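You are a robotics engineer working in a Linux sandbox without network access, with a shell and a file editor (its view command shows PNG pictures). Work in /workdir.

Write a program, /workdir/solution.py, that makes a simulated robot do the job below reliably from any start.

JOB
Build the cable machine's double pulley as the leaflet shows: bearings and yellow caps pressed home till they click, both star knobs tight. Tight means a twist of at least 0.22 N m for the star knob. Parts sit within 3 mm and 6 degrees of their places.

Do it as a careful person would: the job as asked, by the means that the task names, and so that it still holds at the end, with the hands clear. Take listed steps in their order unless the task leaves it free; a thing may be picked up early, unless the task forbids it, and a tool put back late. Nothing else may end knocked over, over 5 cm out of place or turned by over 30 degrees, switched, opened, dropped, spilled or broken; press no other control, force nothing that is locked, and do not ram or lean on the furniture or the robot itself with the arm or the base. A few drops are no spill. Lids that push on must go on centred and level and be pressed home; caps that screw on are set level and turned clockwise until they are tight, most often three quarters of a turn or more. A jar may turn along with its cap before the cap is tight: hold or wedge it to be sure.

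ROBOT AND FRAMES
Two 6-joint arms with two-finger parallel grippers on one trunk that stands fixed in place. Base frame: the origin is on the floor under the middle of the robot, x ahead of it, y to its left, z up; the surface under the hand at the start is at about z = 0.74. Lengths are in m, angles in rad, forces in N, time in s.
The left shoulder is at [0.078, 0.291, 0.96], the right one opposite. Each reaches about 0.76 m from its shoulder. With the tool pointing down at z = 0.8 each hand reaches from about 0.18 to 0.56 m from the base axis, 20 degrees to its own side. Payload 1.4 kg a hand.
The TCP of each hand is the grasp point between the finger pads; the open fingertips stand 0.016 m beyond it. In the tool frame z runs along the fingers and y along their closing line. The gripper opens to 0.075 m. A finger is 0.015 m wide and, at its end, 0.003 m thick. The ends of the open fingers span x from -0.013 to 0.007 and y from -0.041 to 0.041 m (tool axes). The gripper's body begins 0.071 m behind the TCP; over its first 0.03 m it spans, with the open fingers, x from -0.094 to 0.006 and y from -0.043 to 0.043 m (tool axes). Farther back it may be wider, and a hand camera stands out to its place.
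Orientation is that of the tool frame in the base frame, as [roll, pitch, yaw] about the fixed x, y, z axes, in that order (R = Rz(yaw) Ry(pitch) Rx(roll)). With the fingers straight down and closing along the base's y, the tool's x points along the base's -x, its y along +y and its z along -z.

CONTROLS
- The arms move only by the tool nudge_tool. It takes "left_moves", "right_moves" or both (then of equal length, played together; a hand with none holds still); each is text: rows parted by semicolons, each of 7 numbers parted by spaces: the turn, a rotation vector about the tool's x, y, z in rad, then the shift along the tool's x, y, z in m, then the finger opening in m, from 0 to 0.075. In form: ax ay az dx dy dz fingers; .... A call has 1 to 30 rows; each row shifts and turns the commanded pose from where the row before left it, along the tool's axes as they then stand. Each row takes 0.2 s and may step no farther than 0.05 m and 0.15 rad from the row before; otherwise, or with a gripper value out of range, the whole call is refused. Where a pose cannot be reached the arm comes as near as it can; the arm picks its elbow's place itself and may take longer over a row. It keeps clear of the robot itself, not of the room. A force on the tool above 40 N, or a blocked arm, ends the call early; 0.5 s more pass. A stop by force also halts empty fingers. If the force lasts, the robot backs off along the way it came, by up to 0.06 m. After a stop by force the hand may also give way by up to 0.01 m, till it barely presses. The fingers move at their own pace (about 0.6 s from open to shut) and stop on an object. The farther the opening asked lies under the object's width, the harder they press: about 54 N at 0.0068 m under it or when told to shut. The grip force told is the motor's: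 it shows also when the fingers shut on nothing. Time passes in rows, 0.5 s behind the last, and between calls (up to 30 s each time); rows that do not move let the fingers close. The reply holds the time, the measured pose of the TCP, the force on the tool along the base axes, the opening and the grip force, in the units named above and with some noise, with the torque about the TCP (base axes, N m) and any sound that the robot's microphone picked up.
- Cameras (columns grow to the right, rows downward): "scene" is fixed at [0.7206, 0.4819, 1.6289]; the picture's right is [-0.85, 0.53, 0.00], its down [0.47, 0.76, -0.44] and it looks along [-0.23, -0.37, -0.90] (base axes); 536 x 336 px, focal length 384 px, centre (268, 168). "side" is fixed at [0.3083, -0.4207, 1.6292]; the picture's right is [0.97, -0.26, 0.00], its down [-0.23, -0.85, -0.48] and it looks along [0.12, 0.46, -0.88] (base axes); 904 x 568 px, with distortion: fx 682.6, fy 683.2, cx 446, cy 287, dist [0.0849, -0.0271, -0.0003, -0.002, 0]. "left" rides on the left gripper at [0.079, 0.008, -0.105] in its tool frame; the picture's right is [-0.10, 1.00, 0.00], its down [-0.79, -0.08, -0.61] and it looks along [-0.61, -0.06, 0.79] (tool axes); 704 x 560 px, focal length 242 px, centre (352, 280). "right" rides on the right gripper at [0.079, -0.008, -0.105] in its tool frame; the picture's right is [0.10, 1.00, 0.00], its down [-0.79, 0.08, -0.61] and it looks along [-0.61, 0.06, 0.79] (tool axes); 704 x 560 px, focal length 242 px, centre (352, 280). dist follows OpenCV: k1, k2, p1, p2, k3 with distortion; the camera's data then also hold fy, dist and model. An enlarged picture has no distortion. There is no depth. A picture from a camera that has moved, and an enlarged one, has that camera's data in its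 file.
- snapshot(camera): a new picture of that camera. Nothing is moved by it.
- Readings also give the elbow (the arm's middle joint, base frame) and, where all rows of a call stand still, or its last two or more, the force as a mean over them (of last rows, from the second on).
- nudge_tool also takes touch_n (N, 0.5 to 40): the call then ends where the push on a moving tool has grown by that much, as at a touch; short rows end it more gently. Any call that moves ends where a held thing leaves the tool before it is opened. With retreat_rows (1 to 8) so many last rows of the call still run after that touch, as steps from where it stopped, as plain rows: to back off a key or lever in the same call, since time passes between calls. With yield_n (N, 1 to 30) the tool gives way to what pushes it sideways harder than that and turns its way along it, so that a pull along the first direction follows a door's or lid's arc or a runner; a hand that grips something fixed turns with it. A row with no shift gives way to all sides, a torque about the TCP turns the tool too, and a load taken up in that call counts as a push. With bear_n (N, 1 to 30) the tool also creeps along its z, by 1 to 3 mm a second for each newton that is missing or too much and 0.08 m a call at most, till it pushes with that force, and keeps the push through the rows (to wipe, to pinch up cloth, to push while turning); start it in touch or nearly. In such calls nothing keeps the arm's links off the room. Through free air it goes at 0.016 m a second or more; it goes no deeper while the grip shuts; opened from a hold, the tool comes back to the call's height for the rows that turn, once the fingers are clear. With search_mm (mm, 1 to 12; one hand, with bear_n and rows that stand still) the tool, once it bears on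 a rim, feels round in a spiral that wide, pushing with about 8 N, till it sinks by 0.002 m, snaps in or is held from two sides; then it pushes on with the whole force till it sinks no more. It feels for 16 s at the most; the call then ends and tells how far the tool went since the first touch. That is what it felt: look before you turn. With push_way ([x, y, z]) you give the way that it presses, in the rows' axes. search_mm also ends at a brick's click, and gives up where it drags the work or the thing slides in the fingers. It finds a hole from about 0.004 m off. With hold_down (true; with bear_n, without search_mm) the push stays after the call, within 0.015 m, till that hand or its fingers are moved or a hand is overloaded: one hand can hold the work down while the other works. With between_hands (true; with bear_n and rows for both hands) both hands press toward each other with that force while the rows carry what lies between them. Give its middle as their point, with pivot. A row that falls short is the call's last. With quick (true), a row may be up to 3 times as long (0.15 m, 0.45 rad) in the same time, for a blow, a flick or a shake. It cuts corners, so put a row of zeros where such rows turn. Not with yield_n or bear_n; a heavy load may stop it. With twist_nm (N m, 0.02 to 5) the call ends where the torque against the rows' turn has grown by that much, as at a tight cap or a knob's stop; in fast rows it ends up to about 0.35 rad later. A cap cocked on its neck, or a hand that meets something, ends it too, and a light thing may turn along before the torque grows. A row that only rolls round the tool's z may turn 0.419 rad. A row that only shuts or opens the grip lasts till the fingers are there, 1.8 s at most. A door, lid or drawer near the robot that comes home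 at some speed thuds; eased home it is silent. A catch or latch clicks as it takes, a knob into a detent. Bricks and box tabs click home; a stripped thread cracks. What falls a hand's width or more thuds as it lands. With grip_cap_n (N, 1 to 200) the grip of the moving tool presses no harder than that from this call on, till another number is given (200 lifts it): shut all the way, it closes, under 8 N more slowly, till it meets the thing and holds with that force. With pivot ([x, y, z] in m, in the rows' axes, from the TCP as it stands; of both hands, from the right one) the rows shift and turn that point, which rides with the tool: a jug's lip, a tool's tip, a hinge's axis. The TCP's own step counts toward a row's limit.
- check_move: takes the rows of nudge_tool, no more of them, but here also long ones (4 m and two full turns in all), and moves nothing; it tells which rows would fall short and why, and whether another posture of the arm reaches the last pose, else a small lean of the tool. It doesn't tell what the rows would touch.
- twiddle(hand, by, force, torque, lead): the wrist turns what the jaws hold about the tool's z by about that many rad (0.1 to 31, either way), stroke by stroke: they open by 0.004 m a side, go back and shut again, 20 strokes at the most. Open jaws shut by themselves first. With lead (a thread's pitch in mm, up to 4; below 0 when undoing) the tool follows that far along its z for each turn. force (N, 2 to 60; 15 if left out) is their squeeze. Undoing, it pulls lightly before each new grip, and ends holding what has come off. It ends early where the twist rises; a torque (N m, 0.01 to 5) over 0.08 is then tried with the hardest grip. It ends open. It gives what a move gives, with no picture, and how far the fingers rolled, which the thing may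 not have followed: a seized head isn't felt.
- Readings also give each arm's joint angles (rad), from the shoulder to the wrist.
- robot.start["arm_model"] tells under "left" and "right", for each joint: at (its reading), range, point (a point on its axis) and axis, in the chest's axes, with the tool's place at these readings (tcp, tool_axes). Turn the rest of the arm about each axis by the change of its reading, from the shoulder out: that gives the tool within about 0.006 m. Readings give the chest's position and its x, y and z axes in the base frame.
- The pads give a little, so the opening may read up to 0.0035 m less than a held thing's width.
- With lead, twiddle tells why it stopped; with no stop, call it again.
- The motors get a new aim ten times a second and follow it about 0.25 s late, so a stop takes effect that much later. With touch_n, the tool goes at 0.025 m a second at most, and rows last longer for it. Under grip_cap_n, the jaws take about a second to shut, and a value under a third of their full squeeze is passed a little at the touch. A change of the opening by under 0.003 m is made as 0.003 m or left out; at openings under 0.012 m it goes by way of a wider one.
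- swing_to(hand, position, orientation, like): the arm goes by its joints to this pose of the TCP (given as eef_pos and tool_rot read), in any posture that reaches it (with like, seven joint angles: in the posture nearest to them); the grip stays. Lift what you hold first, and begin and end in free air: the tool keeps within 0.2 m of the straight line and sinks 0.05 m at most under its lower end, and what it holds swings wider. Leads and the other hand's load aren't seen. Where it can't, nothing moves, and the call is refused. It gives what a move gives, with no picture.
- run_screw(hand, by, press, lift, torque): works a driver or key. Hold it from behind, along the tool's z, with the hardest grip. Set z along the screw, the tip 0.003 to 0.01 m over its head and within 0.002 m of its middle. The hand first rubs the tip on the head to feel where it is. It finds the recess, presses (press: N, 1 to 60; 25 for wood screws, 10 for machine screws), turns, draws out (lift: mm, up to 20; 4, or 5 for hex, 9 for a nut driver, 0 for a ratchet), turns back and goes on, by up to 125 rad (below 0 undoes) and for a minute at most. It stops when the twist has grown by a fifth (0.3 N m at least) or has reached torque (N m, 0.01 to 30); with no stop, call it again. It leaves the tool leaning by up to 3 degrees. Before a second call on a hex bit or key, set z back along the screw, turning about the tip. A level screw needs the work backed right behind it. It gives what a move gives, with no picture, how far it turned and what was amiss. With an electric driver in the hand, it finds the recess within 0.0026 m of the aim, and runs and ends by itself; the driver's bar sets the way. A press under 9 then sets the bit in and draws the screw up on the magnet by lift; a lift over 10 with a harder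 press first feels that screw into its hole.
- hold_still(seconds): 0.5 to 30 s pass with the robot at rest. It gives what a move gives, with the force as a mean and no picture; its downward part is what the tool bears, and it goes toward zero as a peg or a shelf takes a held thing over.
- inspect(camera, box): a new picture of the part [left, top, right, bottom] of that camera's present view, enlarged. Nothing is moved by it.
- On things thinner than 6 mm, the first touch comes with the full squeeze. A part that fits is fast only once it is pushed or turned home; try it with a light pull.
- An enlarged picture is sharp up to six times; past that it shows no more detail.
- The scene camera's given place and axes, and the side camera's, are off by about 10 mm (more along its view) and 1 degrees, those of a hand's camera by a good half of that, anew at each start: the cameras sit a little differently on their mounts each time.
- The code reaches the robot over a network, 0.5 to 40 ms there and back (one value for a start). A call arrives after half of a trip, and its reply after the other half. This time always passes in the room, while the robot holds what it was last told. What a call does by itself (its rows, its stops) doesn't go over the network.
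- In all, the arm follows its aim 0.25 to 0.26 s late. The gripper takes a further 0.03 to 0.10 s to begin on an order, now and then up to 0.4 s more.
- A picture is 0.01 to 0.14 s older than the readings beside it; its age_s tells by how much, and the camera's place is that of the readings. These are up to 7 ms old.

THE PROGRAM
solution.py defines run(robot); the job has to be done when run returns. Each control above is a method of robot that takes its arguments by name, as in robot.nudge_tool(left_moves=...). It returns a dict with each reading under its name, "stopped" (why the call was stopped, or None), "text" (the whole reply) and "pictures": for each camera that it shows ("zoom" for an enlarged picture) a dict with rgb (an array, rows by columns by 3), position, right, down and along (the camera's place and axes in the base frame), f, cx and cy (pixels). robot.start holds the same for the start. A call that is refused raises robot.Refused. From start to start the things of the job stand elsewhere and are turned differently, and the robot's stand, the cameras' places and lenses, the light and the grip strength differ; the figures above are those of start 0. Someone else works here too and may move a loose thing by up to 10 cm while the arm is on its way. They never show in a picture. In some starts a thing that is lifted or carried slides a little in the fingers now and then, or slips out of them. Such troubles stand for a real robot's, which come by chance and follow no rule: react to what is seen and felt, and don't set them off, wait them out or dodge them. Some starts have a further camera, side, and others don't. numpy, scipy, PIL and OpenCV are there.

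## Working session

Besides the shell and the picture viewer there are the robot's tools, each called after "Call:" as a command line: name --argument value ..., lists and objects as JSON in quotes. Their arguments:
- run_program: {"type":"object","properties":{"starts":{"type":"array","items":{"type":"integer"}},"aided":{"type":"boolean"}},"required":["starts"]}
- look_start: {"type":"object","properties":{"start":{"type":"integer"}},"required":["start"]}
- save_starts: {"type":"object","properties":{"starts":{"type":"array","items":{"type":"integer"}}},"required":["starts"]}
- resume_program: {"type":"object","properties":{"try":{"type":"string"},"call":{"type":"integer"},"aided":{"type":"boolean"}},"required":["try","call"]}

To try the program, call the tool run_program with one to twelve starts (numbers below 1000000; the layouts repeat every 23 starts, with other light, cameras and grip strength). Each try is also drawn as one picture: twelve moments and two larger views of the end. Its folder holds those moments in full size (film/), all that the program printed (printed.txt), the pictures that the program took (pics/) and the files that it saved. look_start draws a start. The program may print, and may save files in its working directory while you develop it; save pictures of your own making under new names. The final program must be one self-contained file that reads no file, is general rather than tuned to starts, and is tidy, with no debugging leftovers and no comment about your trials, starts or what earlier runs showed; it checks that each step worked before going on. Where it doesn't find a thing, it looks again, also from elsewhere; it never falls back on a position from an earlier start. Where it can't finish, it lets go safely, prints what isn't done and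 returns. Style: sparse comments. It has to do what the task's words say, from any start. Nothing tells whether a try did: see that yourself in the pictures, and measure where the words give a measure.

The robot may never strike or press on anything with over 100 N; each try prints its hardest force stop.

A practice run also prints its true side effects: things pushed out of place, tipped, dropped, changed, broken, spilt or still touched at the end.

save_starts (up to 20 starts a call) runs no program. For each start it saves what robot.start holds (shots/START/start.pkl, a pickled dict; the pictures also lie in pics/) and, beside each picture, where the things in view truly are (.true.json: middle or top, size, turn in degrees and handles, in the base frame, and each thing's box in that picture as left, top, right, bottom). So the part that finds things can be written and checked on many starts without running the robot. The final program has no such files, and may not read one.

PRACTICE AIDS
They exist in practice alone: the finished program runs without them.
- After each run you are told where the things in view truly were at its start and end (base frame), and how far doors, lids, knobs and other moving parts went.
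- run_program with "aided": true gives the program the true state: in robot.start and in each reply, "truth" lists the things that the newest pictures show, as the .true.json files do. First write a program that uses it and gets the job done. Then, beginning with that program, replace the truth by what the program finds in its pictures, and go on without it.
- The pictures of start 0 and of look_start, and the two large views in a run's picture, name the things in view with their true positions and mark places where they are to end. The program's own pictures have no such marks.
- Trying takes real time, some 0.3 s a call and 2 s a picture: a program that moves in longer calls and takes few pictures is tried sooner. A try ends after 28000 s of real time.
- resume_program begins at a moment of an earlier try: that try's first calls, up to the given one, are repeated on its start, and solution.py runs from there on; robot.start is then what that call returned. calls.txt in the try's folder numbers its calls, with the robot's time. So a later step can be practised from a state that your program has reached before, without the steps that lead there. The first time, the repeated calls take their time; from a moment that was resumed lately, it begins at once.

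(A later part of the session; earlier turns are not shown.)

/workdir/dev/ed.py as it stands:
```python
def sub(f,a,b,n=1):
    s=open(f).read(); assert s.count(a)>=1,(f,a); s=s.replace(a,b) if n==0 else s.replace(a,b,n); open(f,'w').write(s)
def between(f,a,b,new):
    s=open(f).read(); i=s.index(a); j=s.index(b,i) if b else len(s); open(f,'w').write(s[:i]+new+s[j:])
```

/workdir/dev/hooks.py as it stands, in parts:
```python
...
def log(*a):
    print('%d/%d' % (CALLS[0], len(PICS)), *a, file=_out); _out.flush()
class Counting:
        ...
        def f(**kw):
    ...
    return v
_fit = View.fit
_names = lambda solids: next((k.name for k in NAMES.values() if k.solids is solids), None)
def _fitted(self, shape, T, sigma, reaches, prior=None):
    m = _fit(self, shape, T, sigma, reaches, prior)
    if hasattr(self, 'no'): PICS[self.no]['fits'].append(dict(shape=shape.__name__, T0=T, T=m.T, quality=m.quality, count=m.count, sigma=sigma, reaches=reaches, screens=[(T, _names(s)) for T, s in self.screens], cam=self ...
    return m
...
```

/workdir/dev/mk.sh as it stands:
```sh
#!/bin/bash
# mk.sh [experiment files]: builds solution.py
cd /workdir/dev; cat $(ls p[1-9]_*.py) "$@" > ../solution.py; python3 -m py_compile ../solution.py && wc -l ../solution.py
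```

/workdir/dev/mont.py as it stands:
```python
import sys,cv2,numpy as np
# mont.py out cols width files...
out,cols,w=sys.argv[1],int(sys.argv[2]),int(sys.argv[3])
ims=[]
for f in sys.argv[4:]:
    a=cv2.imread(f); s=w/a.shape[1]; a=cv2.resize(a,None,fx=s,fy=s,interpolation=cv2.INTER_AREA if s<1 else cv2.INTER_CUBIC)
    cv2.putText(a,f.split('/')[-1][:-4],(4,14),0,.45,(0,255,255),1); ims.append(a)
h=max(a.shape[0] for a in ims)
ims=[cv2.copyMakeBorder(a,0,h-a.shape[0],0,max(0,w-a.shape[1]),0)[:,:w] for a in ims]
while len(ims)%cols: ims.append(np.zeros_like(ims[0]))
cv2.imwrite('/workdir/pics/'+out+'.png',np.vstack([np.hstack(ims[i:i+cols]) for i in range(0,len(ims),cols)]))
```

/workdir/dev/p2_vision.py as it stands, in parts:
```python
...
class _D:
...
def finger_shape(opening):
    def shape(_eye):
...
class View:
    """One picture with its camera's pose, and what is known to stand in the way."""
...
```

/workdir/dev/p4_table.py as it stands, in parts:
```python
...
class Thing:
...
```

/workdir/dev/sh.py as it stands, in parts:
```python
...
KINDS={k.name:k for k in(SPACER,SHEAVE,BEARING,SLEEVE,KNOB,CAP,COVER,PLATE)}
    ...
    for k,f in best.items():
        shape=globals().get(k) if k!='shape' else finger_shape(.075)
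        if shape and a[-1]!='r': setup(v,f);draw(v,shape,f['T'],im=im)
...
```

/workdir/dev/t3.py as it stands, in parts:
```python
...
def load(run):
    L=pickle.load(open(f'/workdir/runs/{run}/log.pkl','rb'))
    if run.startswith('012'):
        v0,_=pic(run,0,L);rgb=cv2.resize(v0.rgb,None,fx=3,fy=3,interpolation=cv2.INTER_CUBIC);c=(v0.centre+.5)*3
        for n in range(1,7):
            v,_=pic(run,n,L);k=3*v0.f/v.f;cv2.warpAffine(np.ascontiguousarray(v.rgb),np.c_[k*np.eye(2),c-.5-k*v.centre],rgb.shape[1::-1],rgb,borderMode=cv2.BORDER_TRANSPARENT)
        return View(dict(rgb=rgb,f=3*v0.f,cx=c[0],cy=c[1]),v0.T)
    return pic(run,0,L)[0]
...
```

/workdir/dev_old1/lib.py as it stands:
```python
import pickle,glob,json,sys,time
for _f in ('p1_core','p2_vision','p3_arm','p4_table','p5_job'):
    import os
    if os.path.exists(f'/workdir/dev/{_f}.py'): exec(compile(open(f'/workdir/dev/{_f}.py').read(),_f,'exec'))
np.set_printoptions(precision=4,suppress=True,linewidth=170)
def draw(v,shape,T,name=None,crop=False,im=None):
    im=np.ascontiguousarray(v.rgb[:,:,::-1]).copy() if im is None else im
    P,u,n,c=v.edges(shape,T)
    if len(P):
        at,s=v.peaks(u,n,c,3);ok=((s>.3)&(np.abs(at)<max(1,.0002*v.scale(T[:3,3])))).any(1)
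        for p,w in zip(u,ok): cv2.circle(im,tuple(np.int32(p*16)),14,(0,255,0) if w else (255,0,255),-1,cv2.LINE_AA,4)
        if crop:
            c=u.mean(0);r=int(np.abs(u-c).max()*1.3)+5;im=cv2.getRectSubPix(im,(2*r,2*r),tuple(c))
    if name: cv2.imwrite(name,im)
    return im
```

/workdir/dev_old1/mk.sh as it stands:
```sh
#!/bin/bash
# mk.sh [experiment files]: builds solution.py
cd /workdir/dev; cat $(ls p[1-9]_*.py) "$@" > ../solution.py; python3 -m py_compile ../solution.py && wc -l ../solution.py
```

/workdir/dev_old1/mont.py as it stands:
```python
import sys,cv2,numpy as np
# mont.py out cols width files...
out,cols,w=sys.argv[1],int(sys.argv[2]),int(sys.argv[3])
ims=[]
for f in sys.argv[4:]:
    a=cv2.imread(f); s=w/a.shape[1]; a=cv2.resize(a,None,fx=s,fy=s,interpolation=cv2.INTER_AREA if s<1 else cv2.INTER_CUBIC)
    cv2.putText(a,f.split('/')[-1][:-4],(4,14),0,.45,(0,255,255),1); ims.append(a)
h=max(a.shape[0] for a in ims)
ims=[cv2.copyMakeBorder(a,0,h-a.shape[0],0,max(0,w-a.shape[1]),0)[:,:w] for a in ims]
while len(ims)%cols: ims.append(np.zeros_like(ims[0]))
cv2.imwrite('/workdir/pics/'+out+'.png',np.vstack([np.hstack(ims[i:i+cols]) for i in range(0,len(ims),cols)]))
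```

```bash
cd /workdir/dev; ./mk.sh hooks.py e6.py; tail -28 ../solution.py; ls ../runs | tail -3
```

```text
1912 ../solution.py
        k = NAMES[t['name']]; c = t['centre']
        if not any(o.kind is k and norm(o.T[:2, 3] - c[:2]) < .005 for o in out):
            out.append(Thing(k, on_table(c[0], c[1], np.radians(t['yaw']) if k in (PLATE, COVER, KNOB) else 0, .014 if k is COVER else 0)))
    job.plate = [o for o in out if o.kind is PLATE][0]; job.loose = [o for o in out if o.kind is not PLATE]
RESUME=[]
STEP_SET={.35:[14,15,16],.31:[8,10,11,12,13,14]}
def run(robot):
  robot=Counting(robot)
  try:
    sel=STEP_SET.get(round(robot.start['left_eef_pos'][0],2))
    if sel:
        STEPS[:]=[STEPS[i] for i in sel]+[s for i,s in enumerate(STEPS) if i not in sel]
        _m=Job.mount
        def m(s,*a):
            if len(s.mounted)>=len(sel): s.finish();raise KeyError('enough')
            _m(s,*a)
        Job.mount=m
    if RESUME:
        job=restore(robot,RESUME)
        try:
            for step in STEPS[len(job.mounted):]: checkpoint(job);job.mount(*step)
        except Failed as e: log('FAILED',e)
    else: job=Job(robot)
    work(job,robot)
    log('END',len(job.mounted),'sim %.0f real %.0f cpu %.0f' % (robot.time, time.time() - T0, time.process_time()))
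  except Exception:
    log('CRASH',traceback.format_exc()[-1200:]);print('CRASH')
  finally: dump()
014_start7
014_start8
015_start2
```

Call:
run_program --starts '[0,5,2,7]' --aided false

```text
start 0: the program ran to its end; ended at 2260 s after 1333 calls; force stops 0; side effects: none; picture: runs/016_start0/film.png
truly, at the start (base frame, m): axle plate middle [0.417, 0.072, 0.77], turned 5.0 degrees; axle spacer middle [0.66, 0.389, 0.744], turned 80.0 degrees; axle spacer middle [0.537, 0.415, 0.744], turned -82.0 degrees; cable sheave middle [0.378, 0.289, 0.749], turned 163.0 degrees; axle spacer middle [0.385, 0.161, 0.744], turned 104.0 degrees; axle spacer middle [0.57, 0.069, 0.744], turned 14.0 degrees; cable sheave middle [0.51, 0.176, 0.749], turned 15.0 degrees; guard sleeve middle [0.303, -0.021, 0.757], turned 18.0 degrees; guard sleeve middle [0.469, -0.016, 0.757], turned -133.0 degrees; guard sleeve middle [0.537, -0.251, 0.757], turned -175.0 degrees; cover plate middle [0.655, 0.116, 0.756], turned -94.0 degrees; ball bearing middle [0.623, 0.253, 0.744], turned -138.0 degrees; star knob middle [0.571, -0.136, 0.752], turned 52.0 degrees; ball bearing middle [0.565, 0.328, 0.744], turned 137.0 degrees; star knob middle [0.406, -0.257, 0.752], turned 115.0 degrees; post cap middle [0.614, -0.258, 0.747], turned -130.0 degrees
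truly, at the end (base frame, m): axle plate middle [0.361, -0.008, 0.77], turned 74.0 degrees; axle spacer middle [0.372, 0.031, 0.775], turned -15.0 degrees; axle spacer middle [0.35, -0.047, 0.749], turned 156.0 degrees; cable sheave middle [0.371, 0.032, 0.762], turned 58.0 degrees; axle spacer middle [0.372, 0.031, 0.749], turned 29.0 degrees; axle spacer middle [0.35, -0.048, 0.775], turned -60.0 degrees; cable sheave middle [0.35, -0.047, 0.762], turned -48.0 degrees; guard sleeve middle [0.383, 0.07, 0.762], turned -40.0 degrees; guard sleeve middle [0.339, -0.086, 0.762], turned 156.0 degrees; guard sleeve middle [0.36, -0.008, 0.762], turned -107.0 degrees; cover plate middle [0.361, -0.007, 0.782], turned 75.0 degrees; ball bearing middle [0.371, 0.032, 0.766], turned 133.0 degrees; star knob middle [0.35, -0.047, 0.796], turned 95.0 degrees; ball bearing middle [0.35, -0.047, 0.766], turned 43.0 degrees; star knob middle [0.372, 0.032, 0.796], turned 135.0 degrees; post cap middle [0.339, -0.086, 0.792], turned -64.0 degrees
The double pulley is built.

start 5: the program ran to its end; ended at 506 s after 370 calls; force stops 0; side effects: none; picture: runs/016_start5/film.png
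truly, at the start (base frame, m): axle plate middle [0.337, 0.344, 0.77], turned -134.0 degrees; axle spacer middle [0.536, 0.272, 0.744], turned 87.0 degrees; axle spacer middle [0.242, 0.698, 0.744], turned 122.0 degrees; cable sheave middle [0.204, 0.56, 0.749], turned 171.0 degrees; axle spacer middle [0.42, 0.728, 0.744], turned 137.0 degrees; axle spacer middle [0.128, 0.68, 0.744], turned 179.0 degrees; cable sheave middle [0.426, 0.587, 0.749], turned -44.0 degrees; guard sleeve middle [0.459, 0.063, 0.757], turned 177.0 degrees; guard sleeve middle [0.623, 0.313, 0.757], turned 155.0 degrees; guard sleeve middle [0.654, 0.291, 0.757], turned 110.0 degrees; cover plate middle [0.514, 0.459, 0.756], turned -42.0 degrees; ball bearing middle [0.481, 0.292, 0.744], turned -171.0 degrees; star knob middle [0.343, 0.117, 0.752], turned -109.0 degrees; ball bearing middle [0.217, 0.335, 0.744], turned 96.0 degrees; star knob middle [0.5, 0.364, 0.752], turned -29.0 degrees; post cap middle [0.584, 0.157, 0.747], turned -90.0 degrees
truly, at the end (base frame, m): axle plate middle [0.42, 0.354, 0.77], turned -105.0 degrees; axle spacer middle [0.41, 0.315, 0.749], turned 161.0 degrees; axle spacer middle [0.242, 0.698, 0.744], turned 122.0 degrees; cable sheave middle [0.431, 0.393, 0.762], turned -159.0 degrees; axle spacer middle [0.42, 0.728, 0.744], turned 137.0 degrees; axle spacer middle [0.431, 0.394, 0.749], turned 177.0 degrees; cable sheave middle [0.411, 0.314, 0.762], turned -13.0 degrees; guard sleeve middle [0.459, 0.063, 0.757], turned 177.0 degrees; guard sleeve middle [0.623, 0.313, 0.757], turned 155.0 degrees; guard sleeve middle [0.654, 0.291, 0.757], turned 110.0 degrees; cover plate middle [0.514, 0.459, 0.756], turned -42.0 degrees; ball bearing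 middle [0.411, 0.314, 0.766], turned -92.0 degrees; star knob middle [0.343, 0.117, 0.752], turned -109.0 degrees; ball bearing middle [0.217, 0.335, 0.744], turned 96.0 degrees; star knob middle [0.5, 0.364, 0.752], turned -29.0 degrees; post cap middle [0.584, 0.157, 0.747], turned -90.0 degrees
Not mounted: 1 x bearing, 2 x spacer, 3 x sleeve, 1 x cover plate, 2 x star knob, 3 x cap

start 2: the program ran to its end; ended at 957 s after 741 calls; force stops 0; side effects: none; picture: runs/016_start2/film.png
truly, at the start (base frame, m): axle plate middle [0.486, 0.064, 0.77], turned -86.0 degrees; axle spacer middle [0.567, 0.224, 0.744], turned -60.0 degrees; axle spacer middle [0.364, 0.057, 0.744], turned 26.0 degrees; cable sheave middle [0.563, 0.31, 0.749], turned 54.0 degrees; axle spacer middle [0.276, 0.228, 0.744], turned 97.0 degrees; axle spacer middle [0.49, 0.188, 0.744], turned 20.0 degrees; cable sheave middle [0.54, 0.462, 0.749], turned -61.0 degrees; guard sleeve middle [0.573, -0.107, 0.757], turned -168.0 degrees; guard sleeve middle [0.381, -0.185, 0.757], turned 97.0 degrees; guard sleeve middle [0.622, -0.207, 0.757], turned 51.0 degrees; cover plate middle [0.646, 0.083, 0.756], turned -92.0 degrees; ball bearing middle [0.379, 0.138, 0.744], turned 17.0 degrees; star knob middle [0.349, -0.009, 0.752], turned -15.0 degrees; ball bearing middle [0.648, 0.268, 0.744], turned 4.0 degrees; star knob middle [0.645, -0.275, 0.752], turned -174.0 degrees; post cap middle [0.671, -0.151, 0.747], turned -162.0 degrees
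truly, at the end (base frame, m): axle plate middle [0.285, 0.056, 0.77], turned -105.0 degrees; axle spacer middle [0.567, 0.224, 0.744], turned -60.0 degrees; axle spacer middle [0.364, 0.057, 0.744], turned 26.0 degrees; cable sheave middle [0.563, 0.31, 0.749], turned 54.0 degrees; axle spacer middle [0.276, 0.228, 0.744], turned 97.0 degrees; axle spacer middle [0.49, 0.188, 0.744], turned 20.0 degrees; cable sheave middle [0.54, 0.462, 0.749], turned -61.0 degrees; guard sleeve middle [0.573, -0.107, 0.757], turned -168.0 degrees; guard sleeve middle [0.381, -0.185, 0.757], turned 97.0 degrees; guard sleeve middle [0.622, -0.207, 0.757], turned 51.0 degrees; cover plate middle [0.646, 0.083, 0.756], turned -92.0 degrees; ball bearing middle [0.379, 0.138, 0.744], turned 17.0 degrees; star knob middle [0.349, -0.009, 0.752], turned -15.0 degrees; ball bearing middle [0.648, 0.268, 0.744], turned 4.0 degrees; star knob middle [0.645, -0.275, 0.752], turned -174.0 degrees; post cap middle [0.306, 0.134, 0.792], turned -99.0 degrees
Not mounted: 2 x cap, 4 x spacer, 2 x sheave, 2 x bearing, 3 x sleeve, 1 x cover plate, 2 x star knob

start 7: the program ran to its end; ended at 1252 s after 767 calls; force stops 0; side effects: none; picture: runs/016_start7/film.png
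truly, at the start (base frame, m): axle plate middle [0.559, 0.056, 0.77], turned -93.0 degrees; axle spacer middle [0.669, 0.283, 0.744], turned -79.0 degrees; axle spacer middle [0.461, 0.188, 0.744], turned -139.0 degrees; cable sheave middle [0.445, 0.286, 0.749], turned 146.0 degrees; axle spacer middle [0.388, 0.044, 0.744], turned 172.0 degrees; axle spacer middle [0.564, 0.207, 0.744], turned 150.0 degrees; cable sheave middle [0.748, 0.315, 0.749], turned 112.0 degrees; guard sleeve middle [0.499, -0.049, 0.757], turned -74.0 degrees; guard sleeve middle [0.515, -0.327, 0.757], turned -159.0 degrees; guard sleeve middle [0.657, -0.326, 0.757], turned 35.0 degrees; cover plate middle [0.682, 0.149, 0.756], turned -92.0 degrees; ball bearing middle [0.567, 0.487, 0.744], turned 119.0 degrees; star knob middle [0.48, 0.076, 0.752], turned 100.0 degrees; ball bearing middle [0.505, 0.41, 0.744], turned -130.0 degrees; star knob middle [0.471, -0.214, 0.752], turned -86.0 degrees; post cap middle [0.476, -0.263, 0.747], turned 8.0 degrees
truly, at the end (base frame, m): axle plate middle [0.312, -0.009, 0.77], turned -92.0 degrees; axle spacer middle [0.669, 0.283, 0.744], turned -79.0 degrees; axle spacer middle [0.461, 0.188, 0.744], turned -139.0 degrees; cable sheave middle [0.445, 0.286, 0.749], turned 146.0 degrees; axle spacer middle [0.388, 0.044, 0.744], turned 172.0 degrees; axle spacer middle [0.564, 0.207, 0.744], turned 150.0 degrees; cable sheave middle [0.748, 0.315, 0.749], turned 112.0 degrees; guard sleeve middle [0.5, -0.064, 0.748], turned 2.0 degrees; guard sleeve middle [0.31, -0.09, 0.762], turned -80.0 degrees; guard sleeve middle [0.314, 0.071, 0.762], turned 128.0 degrees; cover plate middle [0.313, -0.01, 0.782], turned -92.0 degrees;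 ball bearing middle [0.567, 0.487, 0.744], turned 119.0 degrees; star knob middle [0.311, -0.05, 0.796], turned 27.0 degrees; ball bearing middle [0.505, 0.41, 0.744], turned -130.0 degrees; star knob middle [0.313, 0.032, 0.805], turned -3.0 degrees; post cap middle [0.476, -0.263, 0.747], turned 8.0 degrees
Not mounted: 1 x star knob, 3 x cap, 4 x spacer, 2 x sheave, 2 x bearing, 1 x sleeve
```

```bash
cd /workdir/runs; for s in 0 5 2 7; do echo "== $s"; grep "FAILED\|CRASH\|SURVEY\|   !\|END\|SCREW\|blocked" 016_start$s/out.txt | cut -c1-170 | head -44; done
```

```text
== 0
26/6 SURVEY 0 {}
67/16 FAILED the spacer is not where it was ['mount', 'fetch', 'pick', 'measure', 'see_thing']
82/18 SURVEY 0 {}
274/57    ! heard: snap
329/67    ! heard: snap
587/123 SCREW right [  6.     -68.0766 121.9234]
852/145 SCREW right [  6.     -62.6821 127.3179]
1125/166 FAILED the cap is not on its post ['mount', 'height_on_post']
1139/168 SURVEY 0 {'cap': 1}
1145/169 SURVEY 1 {'cap': 1}
1153/170 SURVEY 2 {'cap': 1}
1161/171 SURVEY 3 {'cap': 1}
1169/172 SURVEY 4 {'cap': 1}
1177/173 SURVEY 5 {'cap': 1}
1190/175    ! heard: snap
1221/182 blocked [2.2 0.8 2.3]
1223/184 blocked at [2.6 1.2 2.3]
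1270/188    ! heard: snap
1328/199    ! heard: snap
1333/200 END 17 sim 2260 real 4107 cpu 128
== 5
30/8 SURVEY 0 {}
227/49    ! heard: snap
230/50 FAILED there is no way to move the bearing ['mount', 'fetch', 'bring', 'carry']
244/52 SURVEY 0 {}
244/52 FAILED there is no way to move the bearing ['mount', 'fetch', 'bring', 'carry']
258/54 SURVEY 0 {'spacer': 1}
264/55 SURVEY 1 {'spacer': 1}
270/56 SURVEY 2 {'spacer': 1}
294/63 SURVEY 3 {'spacer': 1}
302/64 SURVEY 4 {}
302/64 FAILED there is no way to move the bearing ['mount', 'fetch', 'bring', 'carry']
314/66 SURVEY 0 {}
314/66 FAILED there is no way to move the bearing ['mount', 'fetch', 'bring', 'carry']
328/68 SURVEY 0 {'spacer': 1}
334/69 SURVEY 1 {'spacer': 1}
340/70 SURVEY 2 {'spacer': 1}
348/71 SURVEY 3 {'spacer': 1}
356/72 SURVEY 4 {}
356/72 FAILED there is no way to move the bearing ['mount', 'fetch', 'bring', 'carry']
368/74 SURVEY 0 {}
368/74 FAILED there is no way to move the bearing ['mount', 'fetch', 'bring', 'carry']
370/74 END 5 sim 506 real 609 cpu 77
== 2
26/6 SURVEY 0 {}
110/22 FAILED the cap is not on its post ['m', 'mount', 'height_on_post']
125/24 SURVEY 0 {'cap': 1}
131/25 SURVEY 1 {'cap': 1}
139/26 SURVEY 2 {'cap': 1}
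147/27 SURVEY 3 {'cap': 1}
155/28 SURVEY 4 {'cap': 1}
163/29 SURVEY 5 {'cap': 1}
190/35 FAILED the cap is not seen in the hand ['m', 'mount', 'thread', 'see_load']
211/37 SURVEY 0 {'cap': 1}
217/38 SURVEY 1 {'cap': 1}
225/39 SURVEY 2 {'cap': 1}
233/40 SURVEY 3 {'cap': 1}
241/41 SURVEY 4 {'cap': 1}
249/42 SURVEY 5 {'cap': 1}
283/50 FAILED the cap is not on its post ['m', 'mount', 'height_on_post']
298/52 SURVEY 0 {'cap': 1}
304/53 SURVEY 1 {'cap': 1}
312/54 SURVEY 2 {'cap': 1}
320/55 SURVEY 3 {'cap': 1}
328/56 SURVEY 4 {'cap': 1}
336/57 SURVEY 5 {'cap': 1}
343/59 FAILED the cap is not where it was ['m', 'mount', 'fetch', 'bring', 'carry', 'pick', 'measure', 'see_thing']
359/61 SURVEY 0 {'cap': 2}
365/62 SURVEY 1 {'cap': 2}
373/63 SURVEY 2 {'cap': 2}
381/64 SURVEY 3 {'cap': 2}
389/65 SURVEY 4 {'cap': 2}
397/66 SURVEY 5 {'cap': 2}
478/77    ! heard: snap
481/78 FAILED no cap can be fetched ['m', 'mount', 'fetch']
497/80 SURVEY 0 {'cap': 1}
503/81 SURVEY 1 {'cap': 1}
511/82 SURVEY 2 {'cap': 1}
519/83 SURVEY 3 {'cap': 1}
527/84 SURVEY 4 {'cap': 1}
535/85 SURVEY 5 {'cap': 1}
535/85 FAILED there is no way to move the cap ['m', 'mount', 'fetch', 'bring', 'carry']
547/87 SURVEY 0 {'cap': 1}
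553/88 SURVEY 1 {'cap': 1}
561/89 SURVEY 2 {'cap': 1}
569/90 SURVEY 3 {'cap': 1}
577/91 SURVEY 4 {'cap': 1}
585/92 SURVEY 5 {'cap': 1}
== 7
26/6 SURVEY 0 {}
53/10 FAILED the sleeve is not where it was ['m', 'mount', 'fetch', 'pick', 'measure', 'see_thing']
69/12 SURVEY 0 {}
72/13 FAILED the sleeve is not where it was ['m', 'mount', 'fetch', 'pick', 'measure', 'see_thing']
88/15 SURVEY 0 {'sleeve': 1}
94/16 SURVEY 1 {'sleeve': 1}
115/22 SURVEY 2 {'sleeve': 1}
123/23 SURVEY 3 {'sleeve': 1}
131/24 SURVEY 4 {'sleeve': 1}
139/25 SURVEY 5 {'sleeve': 1}
299/56 SCREW left [   6.    -158.485   31.515]
557/71 FAILED the star knob is not where it was ['m', 'mount', 'fetch', 'pick', 'measure', 'see_thing']
572/73 SURVEY 0 {'star knob': 1}
580/74 SURVEY 1 {'star knob': 1}
588/75 SURVEY 2 {'star knob': 1}
596/76 SURVEY 3 {}
599/77 FAILED the star knob is not where it was ['m', 'mount', 'fetch', 'bring', 'carry', 'pick', 'measure', 'see_thing']
615/79 SURVEY 0 {'star knob': 1}
623/80 SURVEY 1 {'star knob': 1}
631/81 SURVEY 2 {'star knob': 1}
639/82 SURVEY 3 {}
644/83 FAILED the star knob is not where it was ['m', 'mount', 'fetch', 'pick', 'measure', 'see_thing']
659/85 SURVEY 0 {'star knob': 1}
667/86 SURVEY 1 {'star knob': 1}
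675/87 SURVEY 2 {'star knob': 1}
683/88 SURVEY 3 {'star knob': 1}
691/89 SURVEY 4 {'star knob': 1}
699/90 SURVEY 5 {'star knob': 1}
699/90 FAILED no star knob can be fetched ['m', 'mount', 'fetch']
711/92 SURVEY 0 {}
746/100 FAILED the axle plate is not seen ['m', 'mount', 'height_on_post', 'see_mounted', 'see_plate']
761/102 SURVEY 0 {}
764/103 FAILED the axle plate is not seen ['m', 'mount', 'see_mounted', 'see_plate']
767/103 END 4 sim 1252 real 1452 cpu 121
```

View /workdir/runs/016_start0/film.png

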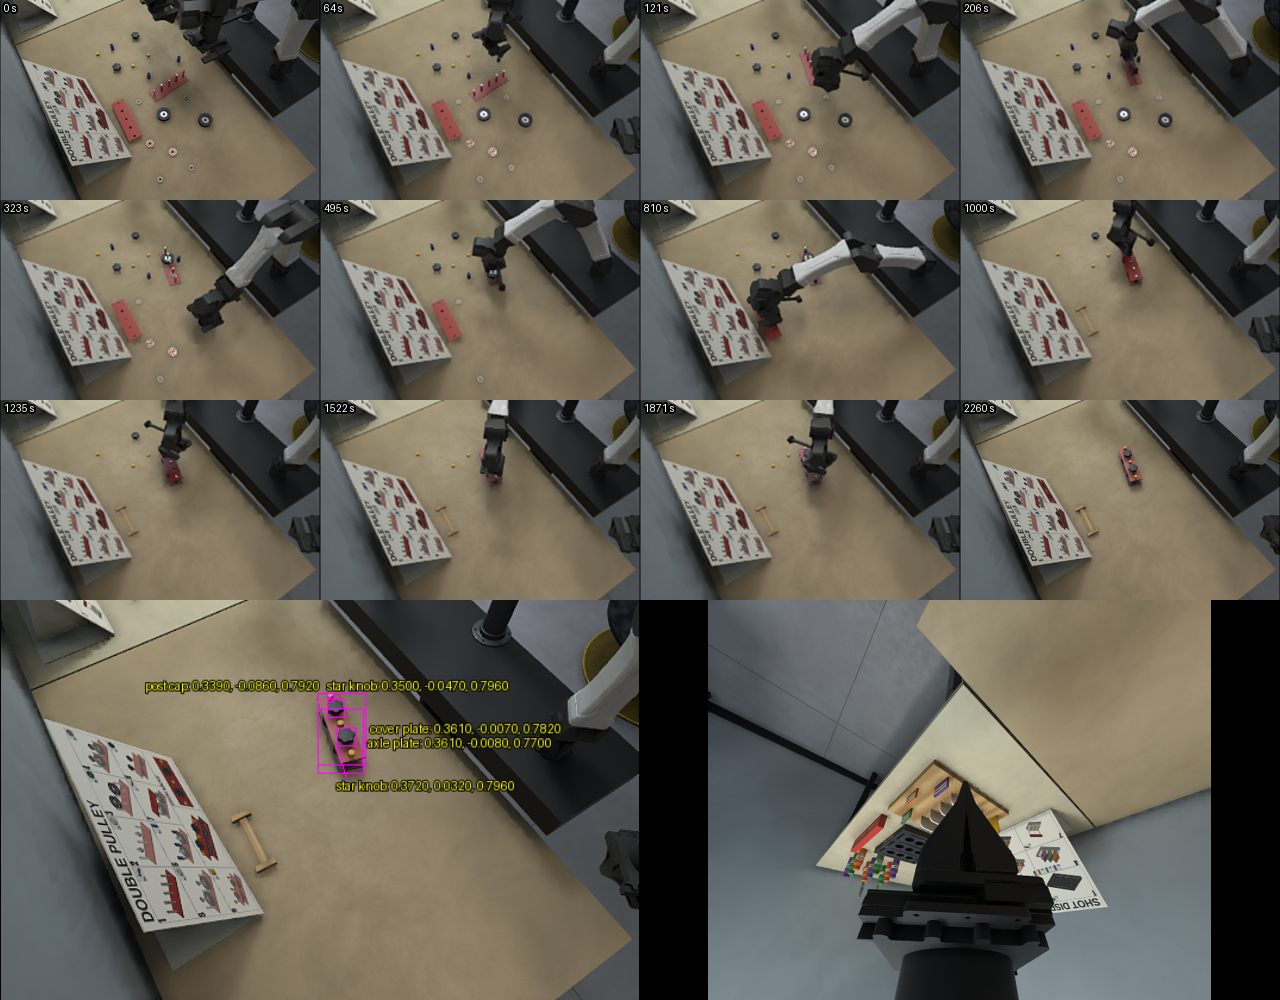

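```bash
cd /workdir/runs; grep -v "cand\|slab\|twist" 016_start7/out.txt | awk -F/ '($1>=44&&$1<=72)||($1>=553&&$1<=557)||($1>=596&&$1<=599)||($1>=640&&$1<=644)||$1>=711' | cut -c1-150; cd ../dev; python3 sh.py 016_start7 3 400 9 12 70 76 99 102
```

```text
45/8 down [313.5 1.8 742.8] w 7.4
49/9 plate left q 0.82 n 285 [-15.5 -1.9 -8.5 0.6 -0.5 2.9]
49/9 CHECKPOINT 0 sim 83 real 91 cpu 16
49/9 PICK sleeve left yaw -30 tilt 24 [494.9 -44.0 740.0]
53/10 thing sleeve q 0.18 n 20 [0.0 0.1 -0.0 22.6 0.0 0.2] [517.5 -44.0 740.2]
53/10 FAILED the sleeve is not where it was ['m', 'mount', 'fetch', 'pick', 'measure', 'see_thing']
69/12 plate left q 0.82 n 371 [-9.8 5.5 22.0 5.5 -7.1 0.7]
69/12 SURVEY 0 {}
69/12 CHECKPOINT 0 sim 109 real 121 cpu 25
69/12 PICK sleeve left yaw -45 tilt 27 [500.8 -75.0 740.0]
72/13 thing sleeve q 0.13 n 15 [-0.0 0.2 -0.0 23.9 28.6 -0.4] [524.8 -46.3 739.6]
72/13 FAILED the sleeve is not where it was ['m', 'mount', 'fetch', 'pick', 'measure', 'see_thing']
557/71 thing star knob q 0.48 n 54 [0.2 -0.4 45.2 -3.9 -0.5 0.8] [466.7 -216.3 740.8]
557/71 FAILED the star knob is not where it was ['m', 'mount', 'fetch', 'pick', 'measure', 'see_thing']
596/76 SURVEY 3 {}
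596/76 CHECKPOINT 4 sim 997 real 1186 cpu 72
596/76 PICK star knob left yaw -32 tilt 49 [710.7 333.8 740.0]
599/77 thing star knob q 0.21 n 24 [-0.3 0.1 -165.1 14.6 -3.9 -0.7] [725.4 329.9 739.3]
599/77 FAILED the star knob is not where it was ['m', 'mount', 'fetch', 'bring', 'carry', 'pick', 'measure', 'see_thing']
644/83 thing star knob q 0.05 n 6 [-0.1 -0.2 -398.5 30.5 -30.7 0.1] [496.3 -199.0 740.1]
644/83 FAILED the star knob is not where it was ['m', 'mount', 'fetch', 'pick', 'measure', 'see_thing']
711/92 plate right q 0.59 n 326 [2.0 -9.7 5.5 0.4 0.2 0.5]
711/92 SURVEY 0 {}
711/92 CHECKPOINT 4 sim 1159 real 1351 cpu 107
711/92 PICK star knob right yaw 3 tilt 20 [472.4 -216.3 740.0]
714/93 thing star knob q 0.71 n 79 [-1.0 1.4 30.8 -1.2 1.6 -4.0] [471.2 -214.7 736.0]
716/94 thing star knob q 0.92 n 104 [-2.2 1.0 -3.2 1.1 -0.0 -0.4] [472.3 -214.7 735.6]
722/94 at [-2.9 0.3 13.4]
724/94 grip w 38.0 f 36
726/95 load star knob q 0.80 n 90 [10.0 9.5 -1.9 0.9 -0.3 -1.1] w 37.9
726/95 THREAD star knob 0.041 cost 0.17 yaw 0 [9.1 -0.3 28.5] [-357.1 10.2 -934.0]
728/96 plate right q 0.57 n 113 [-6.0 20.8 -7.2 -2.7 0.9 -0.2]
729/97 load star knob q 0.86 n 97 [-2.8 2.7 -0.8 0.2 0.0 -0.3] w 37.9
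729/97 post q 0.75 n 33 [0.1 0.2 0.0]
731/98 plate right q 0.56 n 82 [1.5 -1.1 -2.6 0.4 0.0 -0.7]
737/99 plate right q 0.52 n 74 [-0.2 1.0 0.9 -0.9 0.6 0.1]
739/99 aligned (0, 0) [-0.0 -0.1 0.3 -1.6] [0.8 -0.6 1.8]
740/99 dipped [-0.5 0.7 -1.9]
741/99 felt [-1.6 1.0 -6.5] [-4.  -3.1 -0.1]
742/99 sunk [-1.6 0.4 8.7] [0.6 0.5 5.8]
746/100 plate right q 0.44 n 87 [-1.8 -0.2 12.7 0.3 -0.6 0.5]
746/100 FAILED the axle plate is not seen ['m', 'mount', 'height_on_post', 'see_mounted', 'see_plate']
761/102 plate right q 0.57 n 285 [3.9 -17.6 24.1 -0.1 0.6 0.1]
761/102 SURVEY 0 {}
761/102 CHECKPOINT 4 sim 1234 real 1440 cpu 119
764/103 plate right q 0.43 n 86 [-5.8 17.6 0.7 -2.1 0.8 0.3]
764/103 FAILED the axle plate is not seen ['m', 'mount', 'see_mounted', 'see_plate']
767/103 END 4 sim 1252 real 1452 cpu 121
```

View /workdir/pics/m.png

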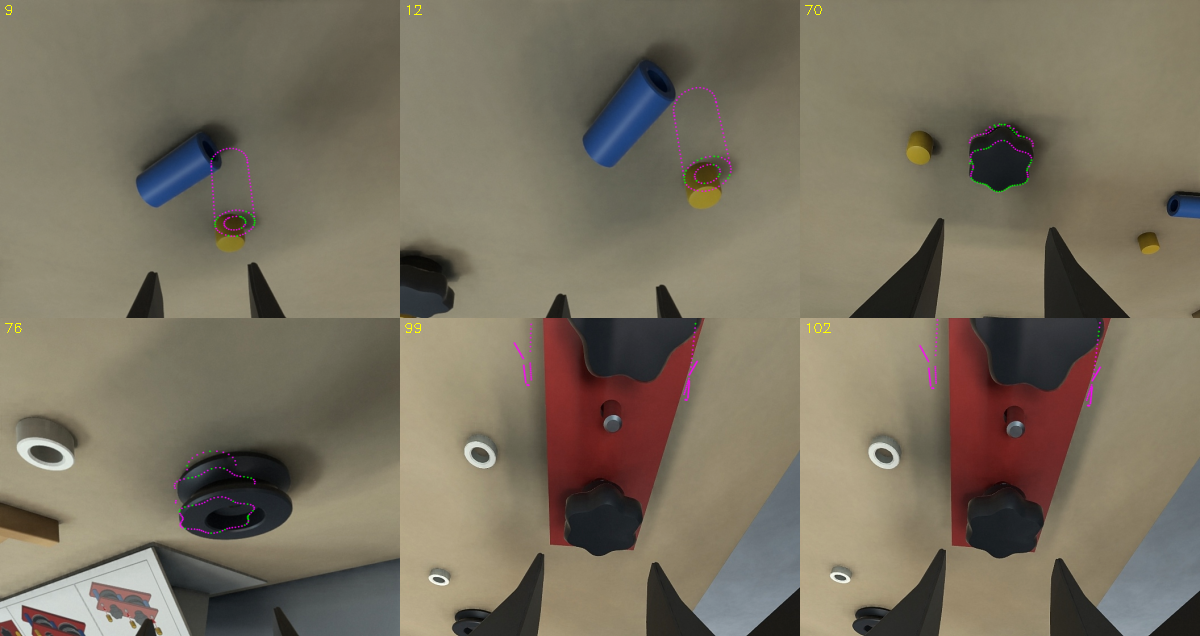

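```bash
cd /workdir/runs; ls 016_start7/film | head -14 | tr '\n' ' '; grep -v "cand\|slab\|twist" 016_start7/out.txt | awk -F/ '($1>=26&&$1<=45)' | cut -c1-150; python3 - <<'E'
import pickle,numpy as np
np.set_printoptions(precision=4,suppress=True,linewidth=150)
L=pickle.load(open('016_start7/log.pkl','rb'))['LOG']
for l in L:
    if 36<=l['call']<=46: print(l['call'],l['by'],len(l['aims']),l['tool'][:3,3],l['w'])
E
grep -v "cand\|slab\|SURVEY" 016_start0/out.txt | awk -F/ '($1>=1095&&$1<=1125)||($1>=1177)' | cut -c1-130
```

```text
00_0s.png 01_50s.png 02_100s.png 03_146s.png 04_220s.png 05_309s.png 06_426s.png 07_592s.png 08_817s.png 09_958s.png 10_1119s.png 11_1252s.png 26/6 plate left q 0.84 n 344 [0.8 0.9 -6.4 -1.1 -2.2 -0.4]
26/6    leaflet [12.3 16.9 1567.6 78.7 -125.9 -15.3] q 0.97 n 116
26/6 SURVEY 0 {}
26/6 stations 1605 [np.float64(4.63), np.float64(4.63), np.float64(4.75), np.float64(4.77), np.float64(4.77)] now inf
26/6 PICK axle plate left yaw -63 tilt 28 [555.7 61.2 739.7]
29/7 plate left q 0.84 n 300 [1.2 -2.1 1.7 2.6 2.5 -0.4]
31/8 plate left q 0.81 n 262 [0.8 -1.2 1.4 -0.3 -0.3 -0.0]
39/8 at [1.8 -0.1 38.6]
41/8 grip w 7.4 f 23
41/8 PUT axle plate [315.0 0.0 740.0] 1.5707963267948966
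45/8 down [313.5 1.8 742.8] w 7.4
36 pulse 3 [0.5565 0.0684 0.7966] 0.0196
37 pulse 3 [0.559  0.0666 0.7974] 0.0196
38 pulse 3 [0.558  0.0673 0.7971] 0.0196
39 follow 6 [0.5576 0.0673 0.7954] 0.0196
40 relax 1 [0.5575 0.0672 0.7954] 0.0196
41 set_opening 7 [0.5571 0.0669 0.7955] 0.0074
42 follow 8 [0.5523 0.0699 0.825 ] 0.0074
43 follow 21 [0.3114 0.0051 0.812 ] 0.0074
44 follow 6 [0.3119 0.0048 0.799 ] 0.0074
45 follow 6 [0.3122 0.005  0.7985] 0.0074
46 relax 1 [0.3121 0.0054 0.7984] 0.0074
1096/161 at [-2.9 0.7 2.8]
1098/161 grip w 14.0 f 32
1100/162 load cap q 0.51 n 27 [-0.1 149.9 0.6 -1.4 0.5 4.1] w 14.0
1100/162 THREAD cap -0.081 cost 0.25 yaw 0 [3.4 0.5 24.0] [-582.0 -3.4 -813.2]
1102/163 plate right q 0.56 n 174 [-4.8 5.3 0.2 -0.7 2.3 -2.2]
1103/164 load cap q 0.64 n 52 [0.1 -303.3 0.2 4.9 0.4 8.4] w 14.0
1103/164 post q 0.38 n 14 [0.0 0.0 0.0]
1105/165 plate right q 0.61 n 132 [2.4 1.5 4.7 -1.5 -0.4 0.4]
1119/165 aligned (0, 0) [0.2 -0.1 0.1 8.1] [1.0 -0.5 2.0]
1120/165 dipped [-2.6 1.8 -6.5]
1121/165 sunk [-0.7 -0.8 -2.4] [ 0.3  0.9 -1.3]
1125/166 plate right q 0.59 n 206 [0.6 -2.2 -0.8 0.3 -0.1 -0.5]
1125/166 mounted cap q 0.39 n 32 [-0.1 -0.2 2.2] [-1.1 0.2 1000.0]
1125/166 FAILED the cap is not on its post ['mount', 'height_on_post']
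1177/173 CHECKPOINT 14 sim 2024 real 3644 cpu 118
1181/174 plate left q 0.73 n 115 [-5.0 11.7 2.8 -1.9 0.3 0.0]
1181/174 mounted cap q 0.97 n 73 [-0.0 -0.0 2.5] [-1.9 5.1 1000.0]
1183/175 plate left q 0.70 n 113 [-0.2 0.3 0.2 -1.6 -0.9 0.3]
1189/175 press 8 [2.0 0.4 -1.8] [ 0.  -0.2  9.7] False
1190/175    ! heard: snap
1190/175 press 15 [3.8 2.3 -4.4] [ 0.7 -1.4 16.2] True
1193/176 plate left q 0.67 n 106 [1.1 -0.3 2.4 1.7 1.2 0.3]
1193/176 mounted cap q 0.92 n 69 [-0.1 0.4 1.5] [-1.9 5.0 1000.0]
1193/176 CHECKPOINT 15 sim 2050 real 3687 cpu 119
1193/176 PICK cap right yaw 15 tilt 20 [504.1 -100.9 740.0]
1199/177 thing cap q 0.83 n 68 [-0.4 -0.2 -0.2 1.7 -0.5 -2.8] [505.9 -101.4 737.2]
1201/178 thing cap q 0.84 n 69 [-0.2 0.5 -0.4 -0.3 -0.0 0.8] [505.6 -101.5 738.0]
1207/178 at [-2.0 -1.1 4.3]
1209/178 grip w 14.0 f 32
1211/179 load cap q 0.59 n 34 [-6.4 6.4 1.6 0.2 0.1 -0.4] w 14.0
1211/179 THREAD cap 0.0 cost 0.58 yaw 0 [5.7 0.1 20.5] [-354.1 -18.5 -935.0]
1213/180 plate right q 0.59 n 182 [3.5 -0.2 -7.1 -0.3 1.7 -1.1]
1214/181 load cap q 0.81 n 50 [-8.2 -6.1 2.9 1.3 -0.2 -2.1] w 14.0
1214/181 post q 0.38 n 16 [0.0 0.0 0.0]
1216/182 plate right q 0.64 n 134 [-1.3 0.6 0.2 -0.3 0.2 0.2]
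1217/182 aligned (0, 0) [0.1 -0.0 -0.6 -1.5] [1.1 -0.6 2.7]
1218/182 dipped [0.6 -0.5 1.9]
1219/182 felt [0.6 -0.7 2.0] [-0.8 -0.2  2.4]
1220/182 felt [0.9 -0.7 2.0] [-0.7  0.1  1.9]
1221/182 felt [2.2 0.8 2.3] [-0.1 -0.5  1.5]
1221/182 blocked [2.2 0.8 2.3]
1222/183 plate right q 0.64 n 135 [-1.6 -0.4 -0.5 0.3 -0.6 0.1]
1223/184 load cap q 0.76 n 47 [-2.9 0.6 0.4 0.0 -0.0 -0.1] w 14.0
1223/184 blocked at [2.6 1.2 2.3]
1225/185 load cap q 0.77 n 49 [-1.4 -2.7 0.4 0.0 0.0 -0.0] w 14.0
1227/186 plate right q 0.61 n 125 [1.9 -0.0 0.2 0.2 0.4 0.2]
1241/186 aligned (0, 0) [-0.1 1.0 -0.1 6.3] [-0.0 -1.0 2.2]
1242/186 dipped [-0.5 -0.2 1.4]
1243/186 felt [-2.2 0.5 -3.2] [-1.3 -0.4 -0.4]
1244/186 felt [-2.0 0.1 -6.2] [-0.3 -0.8  1.3]
1245/186 sunk [-1.7 -0.3 3.9] [ 0.3 -1.5  4.2]
1249/187 plate right q 0.73 n 240 [3.3 -2.0 -1.8 0.5 -0.6 0.3]
1249/187 mounted cap q 0.61 n 48 [-0.0 0.1 2.8] [-3.9 -3.9 1000.0]
1251/188 plate right q 0.67 n 168 [-1.8 0.3 -1.9 0.6 -0.4 -0.2]
1268/188 press 8 [-0.9 -0.3 -0.2] [ 0.  -0.2  8.9] False
1269/188 press 15 [-3.1 -0.1 -1.3] [ 0.8  0.7 16.9] False
1270/188    ! heard: snap
1270/188 press 21 [-5.6 1.1 -4.7] [ 0.3  0.6 23.1] True
1273/189 plate right q 0.76 n 230 [0.9 -0.5 0.2 0.1 -0.6 -0.3]
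1273/189 mounted cap q 0.53 n 41 [0.0 -0.1 1.6] [-3.9 -2.6 1000.0]
1273/189 CHECKPOINT 16 sim 2176 real 3971 cpu 126
1273/189 PICK cap right yaw 15 tilt 16 [412.5 -116.3 740.0]
1276/190 thing cap q 0.80 n 66 [-0.2 -0.3 -0.2 1.1 -1.4 -2.4] [413.6 -117.7 737.6]
1278/191 thing cap q 0.82 n 68 [0.6 0.7 0.1 -0.6 -0.3 1.4] [413.0 -118.0 739.0]
1281/191 at [-4.1 -0.3 1.5]
1283/191 grip w 14.0 f 32
1285/192 load cap q 0.55 n 27 [-10.8 6.1 1.6 0.1 0.0 0.4] w 14.0
1285/192 THREAD cap 0.081 cost 0.46 yaw 0 [2.7 0.0 19.0] [-281.5 -12.2 -959.5]
1287/193 plate right q 0.67 n 152 [-0.2 3.0 5.8 -0.4 0.7 1.3]
1288/194 load cap q 0.76 n 38 [-1.8 -0.8 0.4 0.2 0.0 -0.3] w 14.0
1288/194 post q 0.79 n 33 [-0.2 -0.1 -0.0]
1290/195 plate right q 0.63 n 129 [-0.8 0.3 -0.0 -1.4 0.5 -0.3]
1301/196 plate right q 0.69 n 120 [-1.3 0.3 -3.9 1.2 -0.9 0.1]
1309/197 plate right q 0.64 n 118 [0.4 -0.2 1.6 -0.7 0.6 -0.0]
1310/197 aligned (0, 0) [-0.2 0.3 -0.7 0.2] [0.7 -0.7 2.8]
1311/197 dipped [-0.7 -0.2 -1.4]
1312/197 felt [0.1 0.2 -4.7] [-2.3 -2.1 -0.6]
1313/197 sunk [0.6 -0.0 1.9] [-2.3 -2.   1.1]
1314/197 sunk [1.2 0.0 1.9] [-3.6 -2.9  1.5]
1318/198 plate right q 0.71 n 119 [0.9 -0.2 0.3 0.3 -0.1 0.2]
1318/198 mounted cap q 0.82 n 68 [-0.0 -0.1 1.8] [1.1 0.4 1000.0]
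1320/199 plate right q 0.68 n 113 [-1.2 0.2 -2.6 0.5 -0.9 -0.1]
1327/199 press 8 [-1.5 0.4 -0.3] [0.5 0.2 9.5] False
1328/199    ! heard: snap
1328/199 press 15 [-3.2 0.6 -2.6] [-0.1  0.3 16. ] True
1331/200 plate right q 0.68 n 114 [1.4 0.6 1.7 -0.2 0.7 0.1]
1331/200 mounted cap q 0.72 n 57 [0.0 -0.1 0.9] [-1.2 -0.3 1000.0]
1333/200 END 17 sim 2260 real 4107 cpu 128
```

```bash
cd /workdir/dev; python3 - <<'E'
from ed import *
sub('hooks.py',"_fit = View.fit\n","""_assembly = assembly
def assembly(mounted, hiding=()):
    s = _assembly(mounted, hiding); s.__name__ = 'assembly'; s.parts = [[(p.kind.name, p.T) for p in g] for g in (mounted, hiding)]
    return s
_fit = View.fit
""")
sub('hooks.py',"shape=shape.__name__,","shape=shape.__name__, parts=getattr(shape, 'parts', None),")
sub('sh.py',"globals().get(k) if k!='shape' else finger_shape(.075)","assembly(*[[Thing(KINDS[n],T) for n,T in g] for g in f['parts']]) if k=='assembly' else globals().get(k) if k!='shape' else None")
E
python3 sh.py 016_start0 4 300 160 161 163 165 178 180 186 191; cat cal5.py
```

```text
from lib import *
import lib
data=pickle.load(open('cal4.pkl','rb'))
def caldims(kind,shape,items,fixed,iters=8,sig=[.008,.008,.5,.02,.02,.02]):
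    pre=kind[:2]+'_';names=[k for k in D if k.startswith(pre) and k not in fixed];n=len(names);D0=dict(D)
    for it in range(iters):
        A=np.eye(n)/1.0**2;b=np.array([(D[k]-D0[k])/1.0**2 for k in names]);Q=[]
        for I in items:
            v,T,T0=I;reach=[.0012,.001,.0008,.0006,.0005,.0004,.0004,.0004][it]
            m=v.fit(shape,T,sig,[reach,reach],T0);T=I[1]=m.T;Q.append(m.quality)
            P,u,nn,c=v.edges(shape,T);rp=max(3,reach*v.scale(T[:3,3]));at,s=v.peaks(u,nn,c,rp)
            k=np.argmax(np.minimum(s,1.6)*np.exp(-.5*(at/(.5*rp))**2),1);e=at[np.arange(len(P)),k];w=np.minimum(s[np.arange(len(P)),k],1)/(1+(e/(.35*rp))**2)**2/2**2
            eye=inv(T)[:3]@v.T[:,3];E0=np.vstack(shape(eye)[0])[:,:3];idx=[np.flatnonzero((E0==p).all(1))[0] for p in P]
            res=lambda T:np.sum((v.project(apply(T,np.vstack(shape(eye)[0])[idx,:3]))-u)*nn,1)
            J=[]
            for kk in names:
                D[kk]+=1e-3;J.append(res(T)/1e-3);D[kk]-=1e-3
            for j in range(6): J.append(res(changed(T,np.eye(6)[j]*1e-6))/1e-6)
            J=np.clip(np.array(J).T,-1e5,1e5);J[:,:n]=np.where(np.abs(J[:,:n])>50,0,J[:,:n]);H=J.T@(J*w[:,None]);g=-J.T@(w*e);L=np.diag(np.array(sig)**-2.);H[n:,n:]+=L;g[n:]+=L@change(T,T0)
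            S=H[:n,n:]@np.linalg.inv(H[n:,n:]);A=A+H[:n,:n]-S@H[n:,:n];b=b+g[:n]-S@g[n:]
        for k,dx in zip(names,-np.linalg.solve(A,b)): D[k]+=dx
    print(kind,np.round(Q,2),{k:round(float(D[k]),2) for k in names},'\n  z',np.round([(I[1][2,3]-TABLE)*1e3 for I in items],1),'\n  tilt',[np.round(change(I[1],I[2])[:2]*1e3).tolist() for I in items])
def grid(r,s):
    a=np.arange(-r,r+s/2,s);return np.array([[x,y,0] for x in a for y in a])
if __name__=='__main__':
  ims=[]
  for kind,fixed in (('spacer',['sp_r','sp_h']),('bearing',['be_r','be_h']),('sheave',['sh_r','sh_h']),('sleeve',['sl_r','sl_h']),('cap',['ca_r','ca_h']),('knob',['kn_h','kn_t'])):
    shape=getattr(lib,kind+'_shape');items=[]
    for k,l,C,Tt in data:
        if k!=kind: continue
        v=View(l['pic'],C);v.hand=(Tt,l['w'])
        G=grid(.03,.001);best=(0,)
        for yaw in (np.arange(0,1.04,.13) if kind=='knob' else [0]):
            T=on_table(*l['p'][:2],yaw);s=v.search(shape,T,G,.001)
            if s.max()>best[0]: best=(s.max(),shifted(T,G[s.argmax()]))
        T0=best[1];m=v.fit(shape,T0,[.008,.008,.5,.02,.02,.02],[.003,.002,.001]);items.append([v,m.T,T0]);print(l['name'],'%.2f'%best[0],end=' ')
    print();caldims(kind,shape,items,fixed)
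    ims+=[cv2.resize(draw(v,shape,T,crop=True),(380,380)) for v,T,_ in items[:3]]
  ims+=[ims[0]*0]*(20-len(ims));cv2.imwrite('../pics/m.png',np.vstack([np.hstack(ims[i:i+5]) for i in range(0,20,5)]))
```

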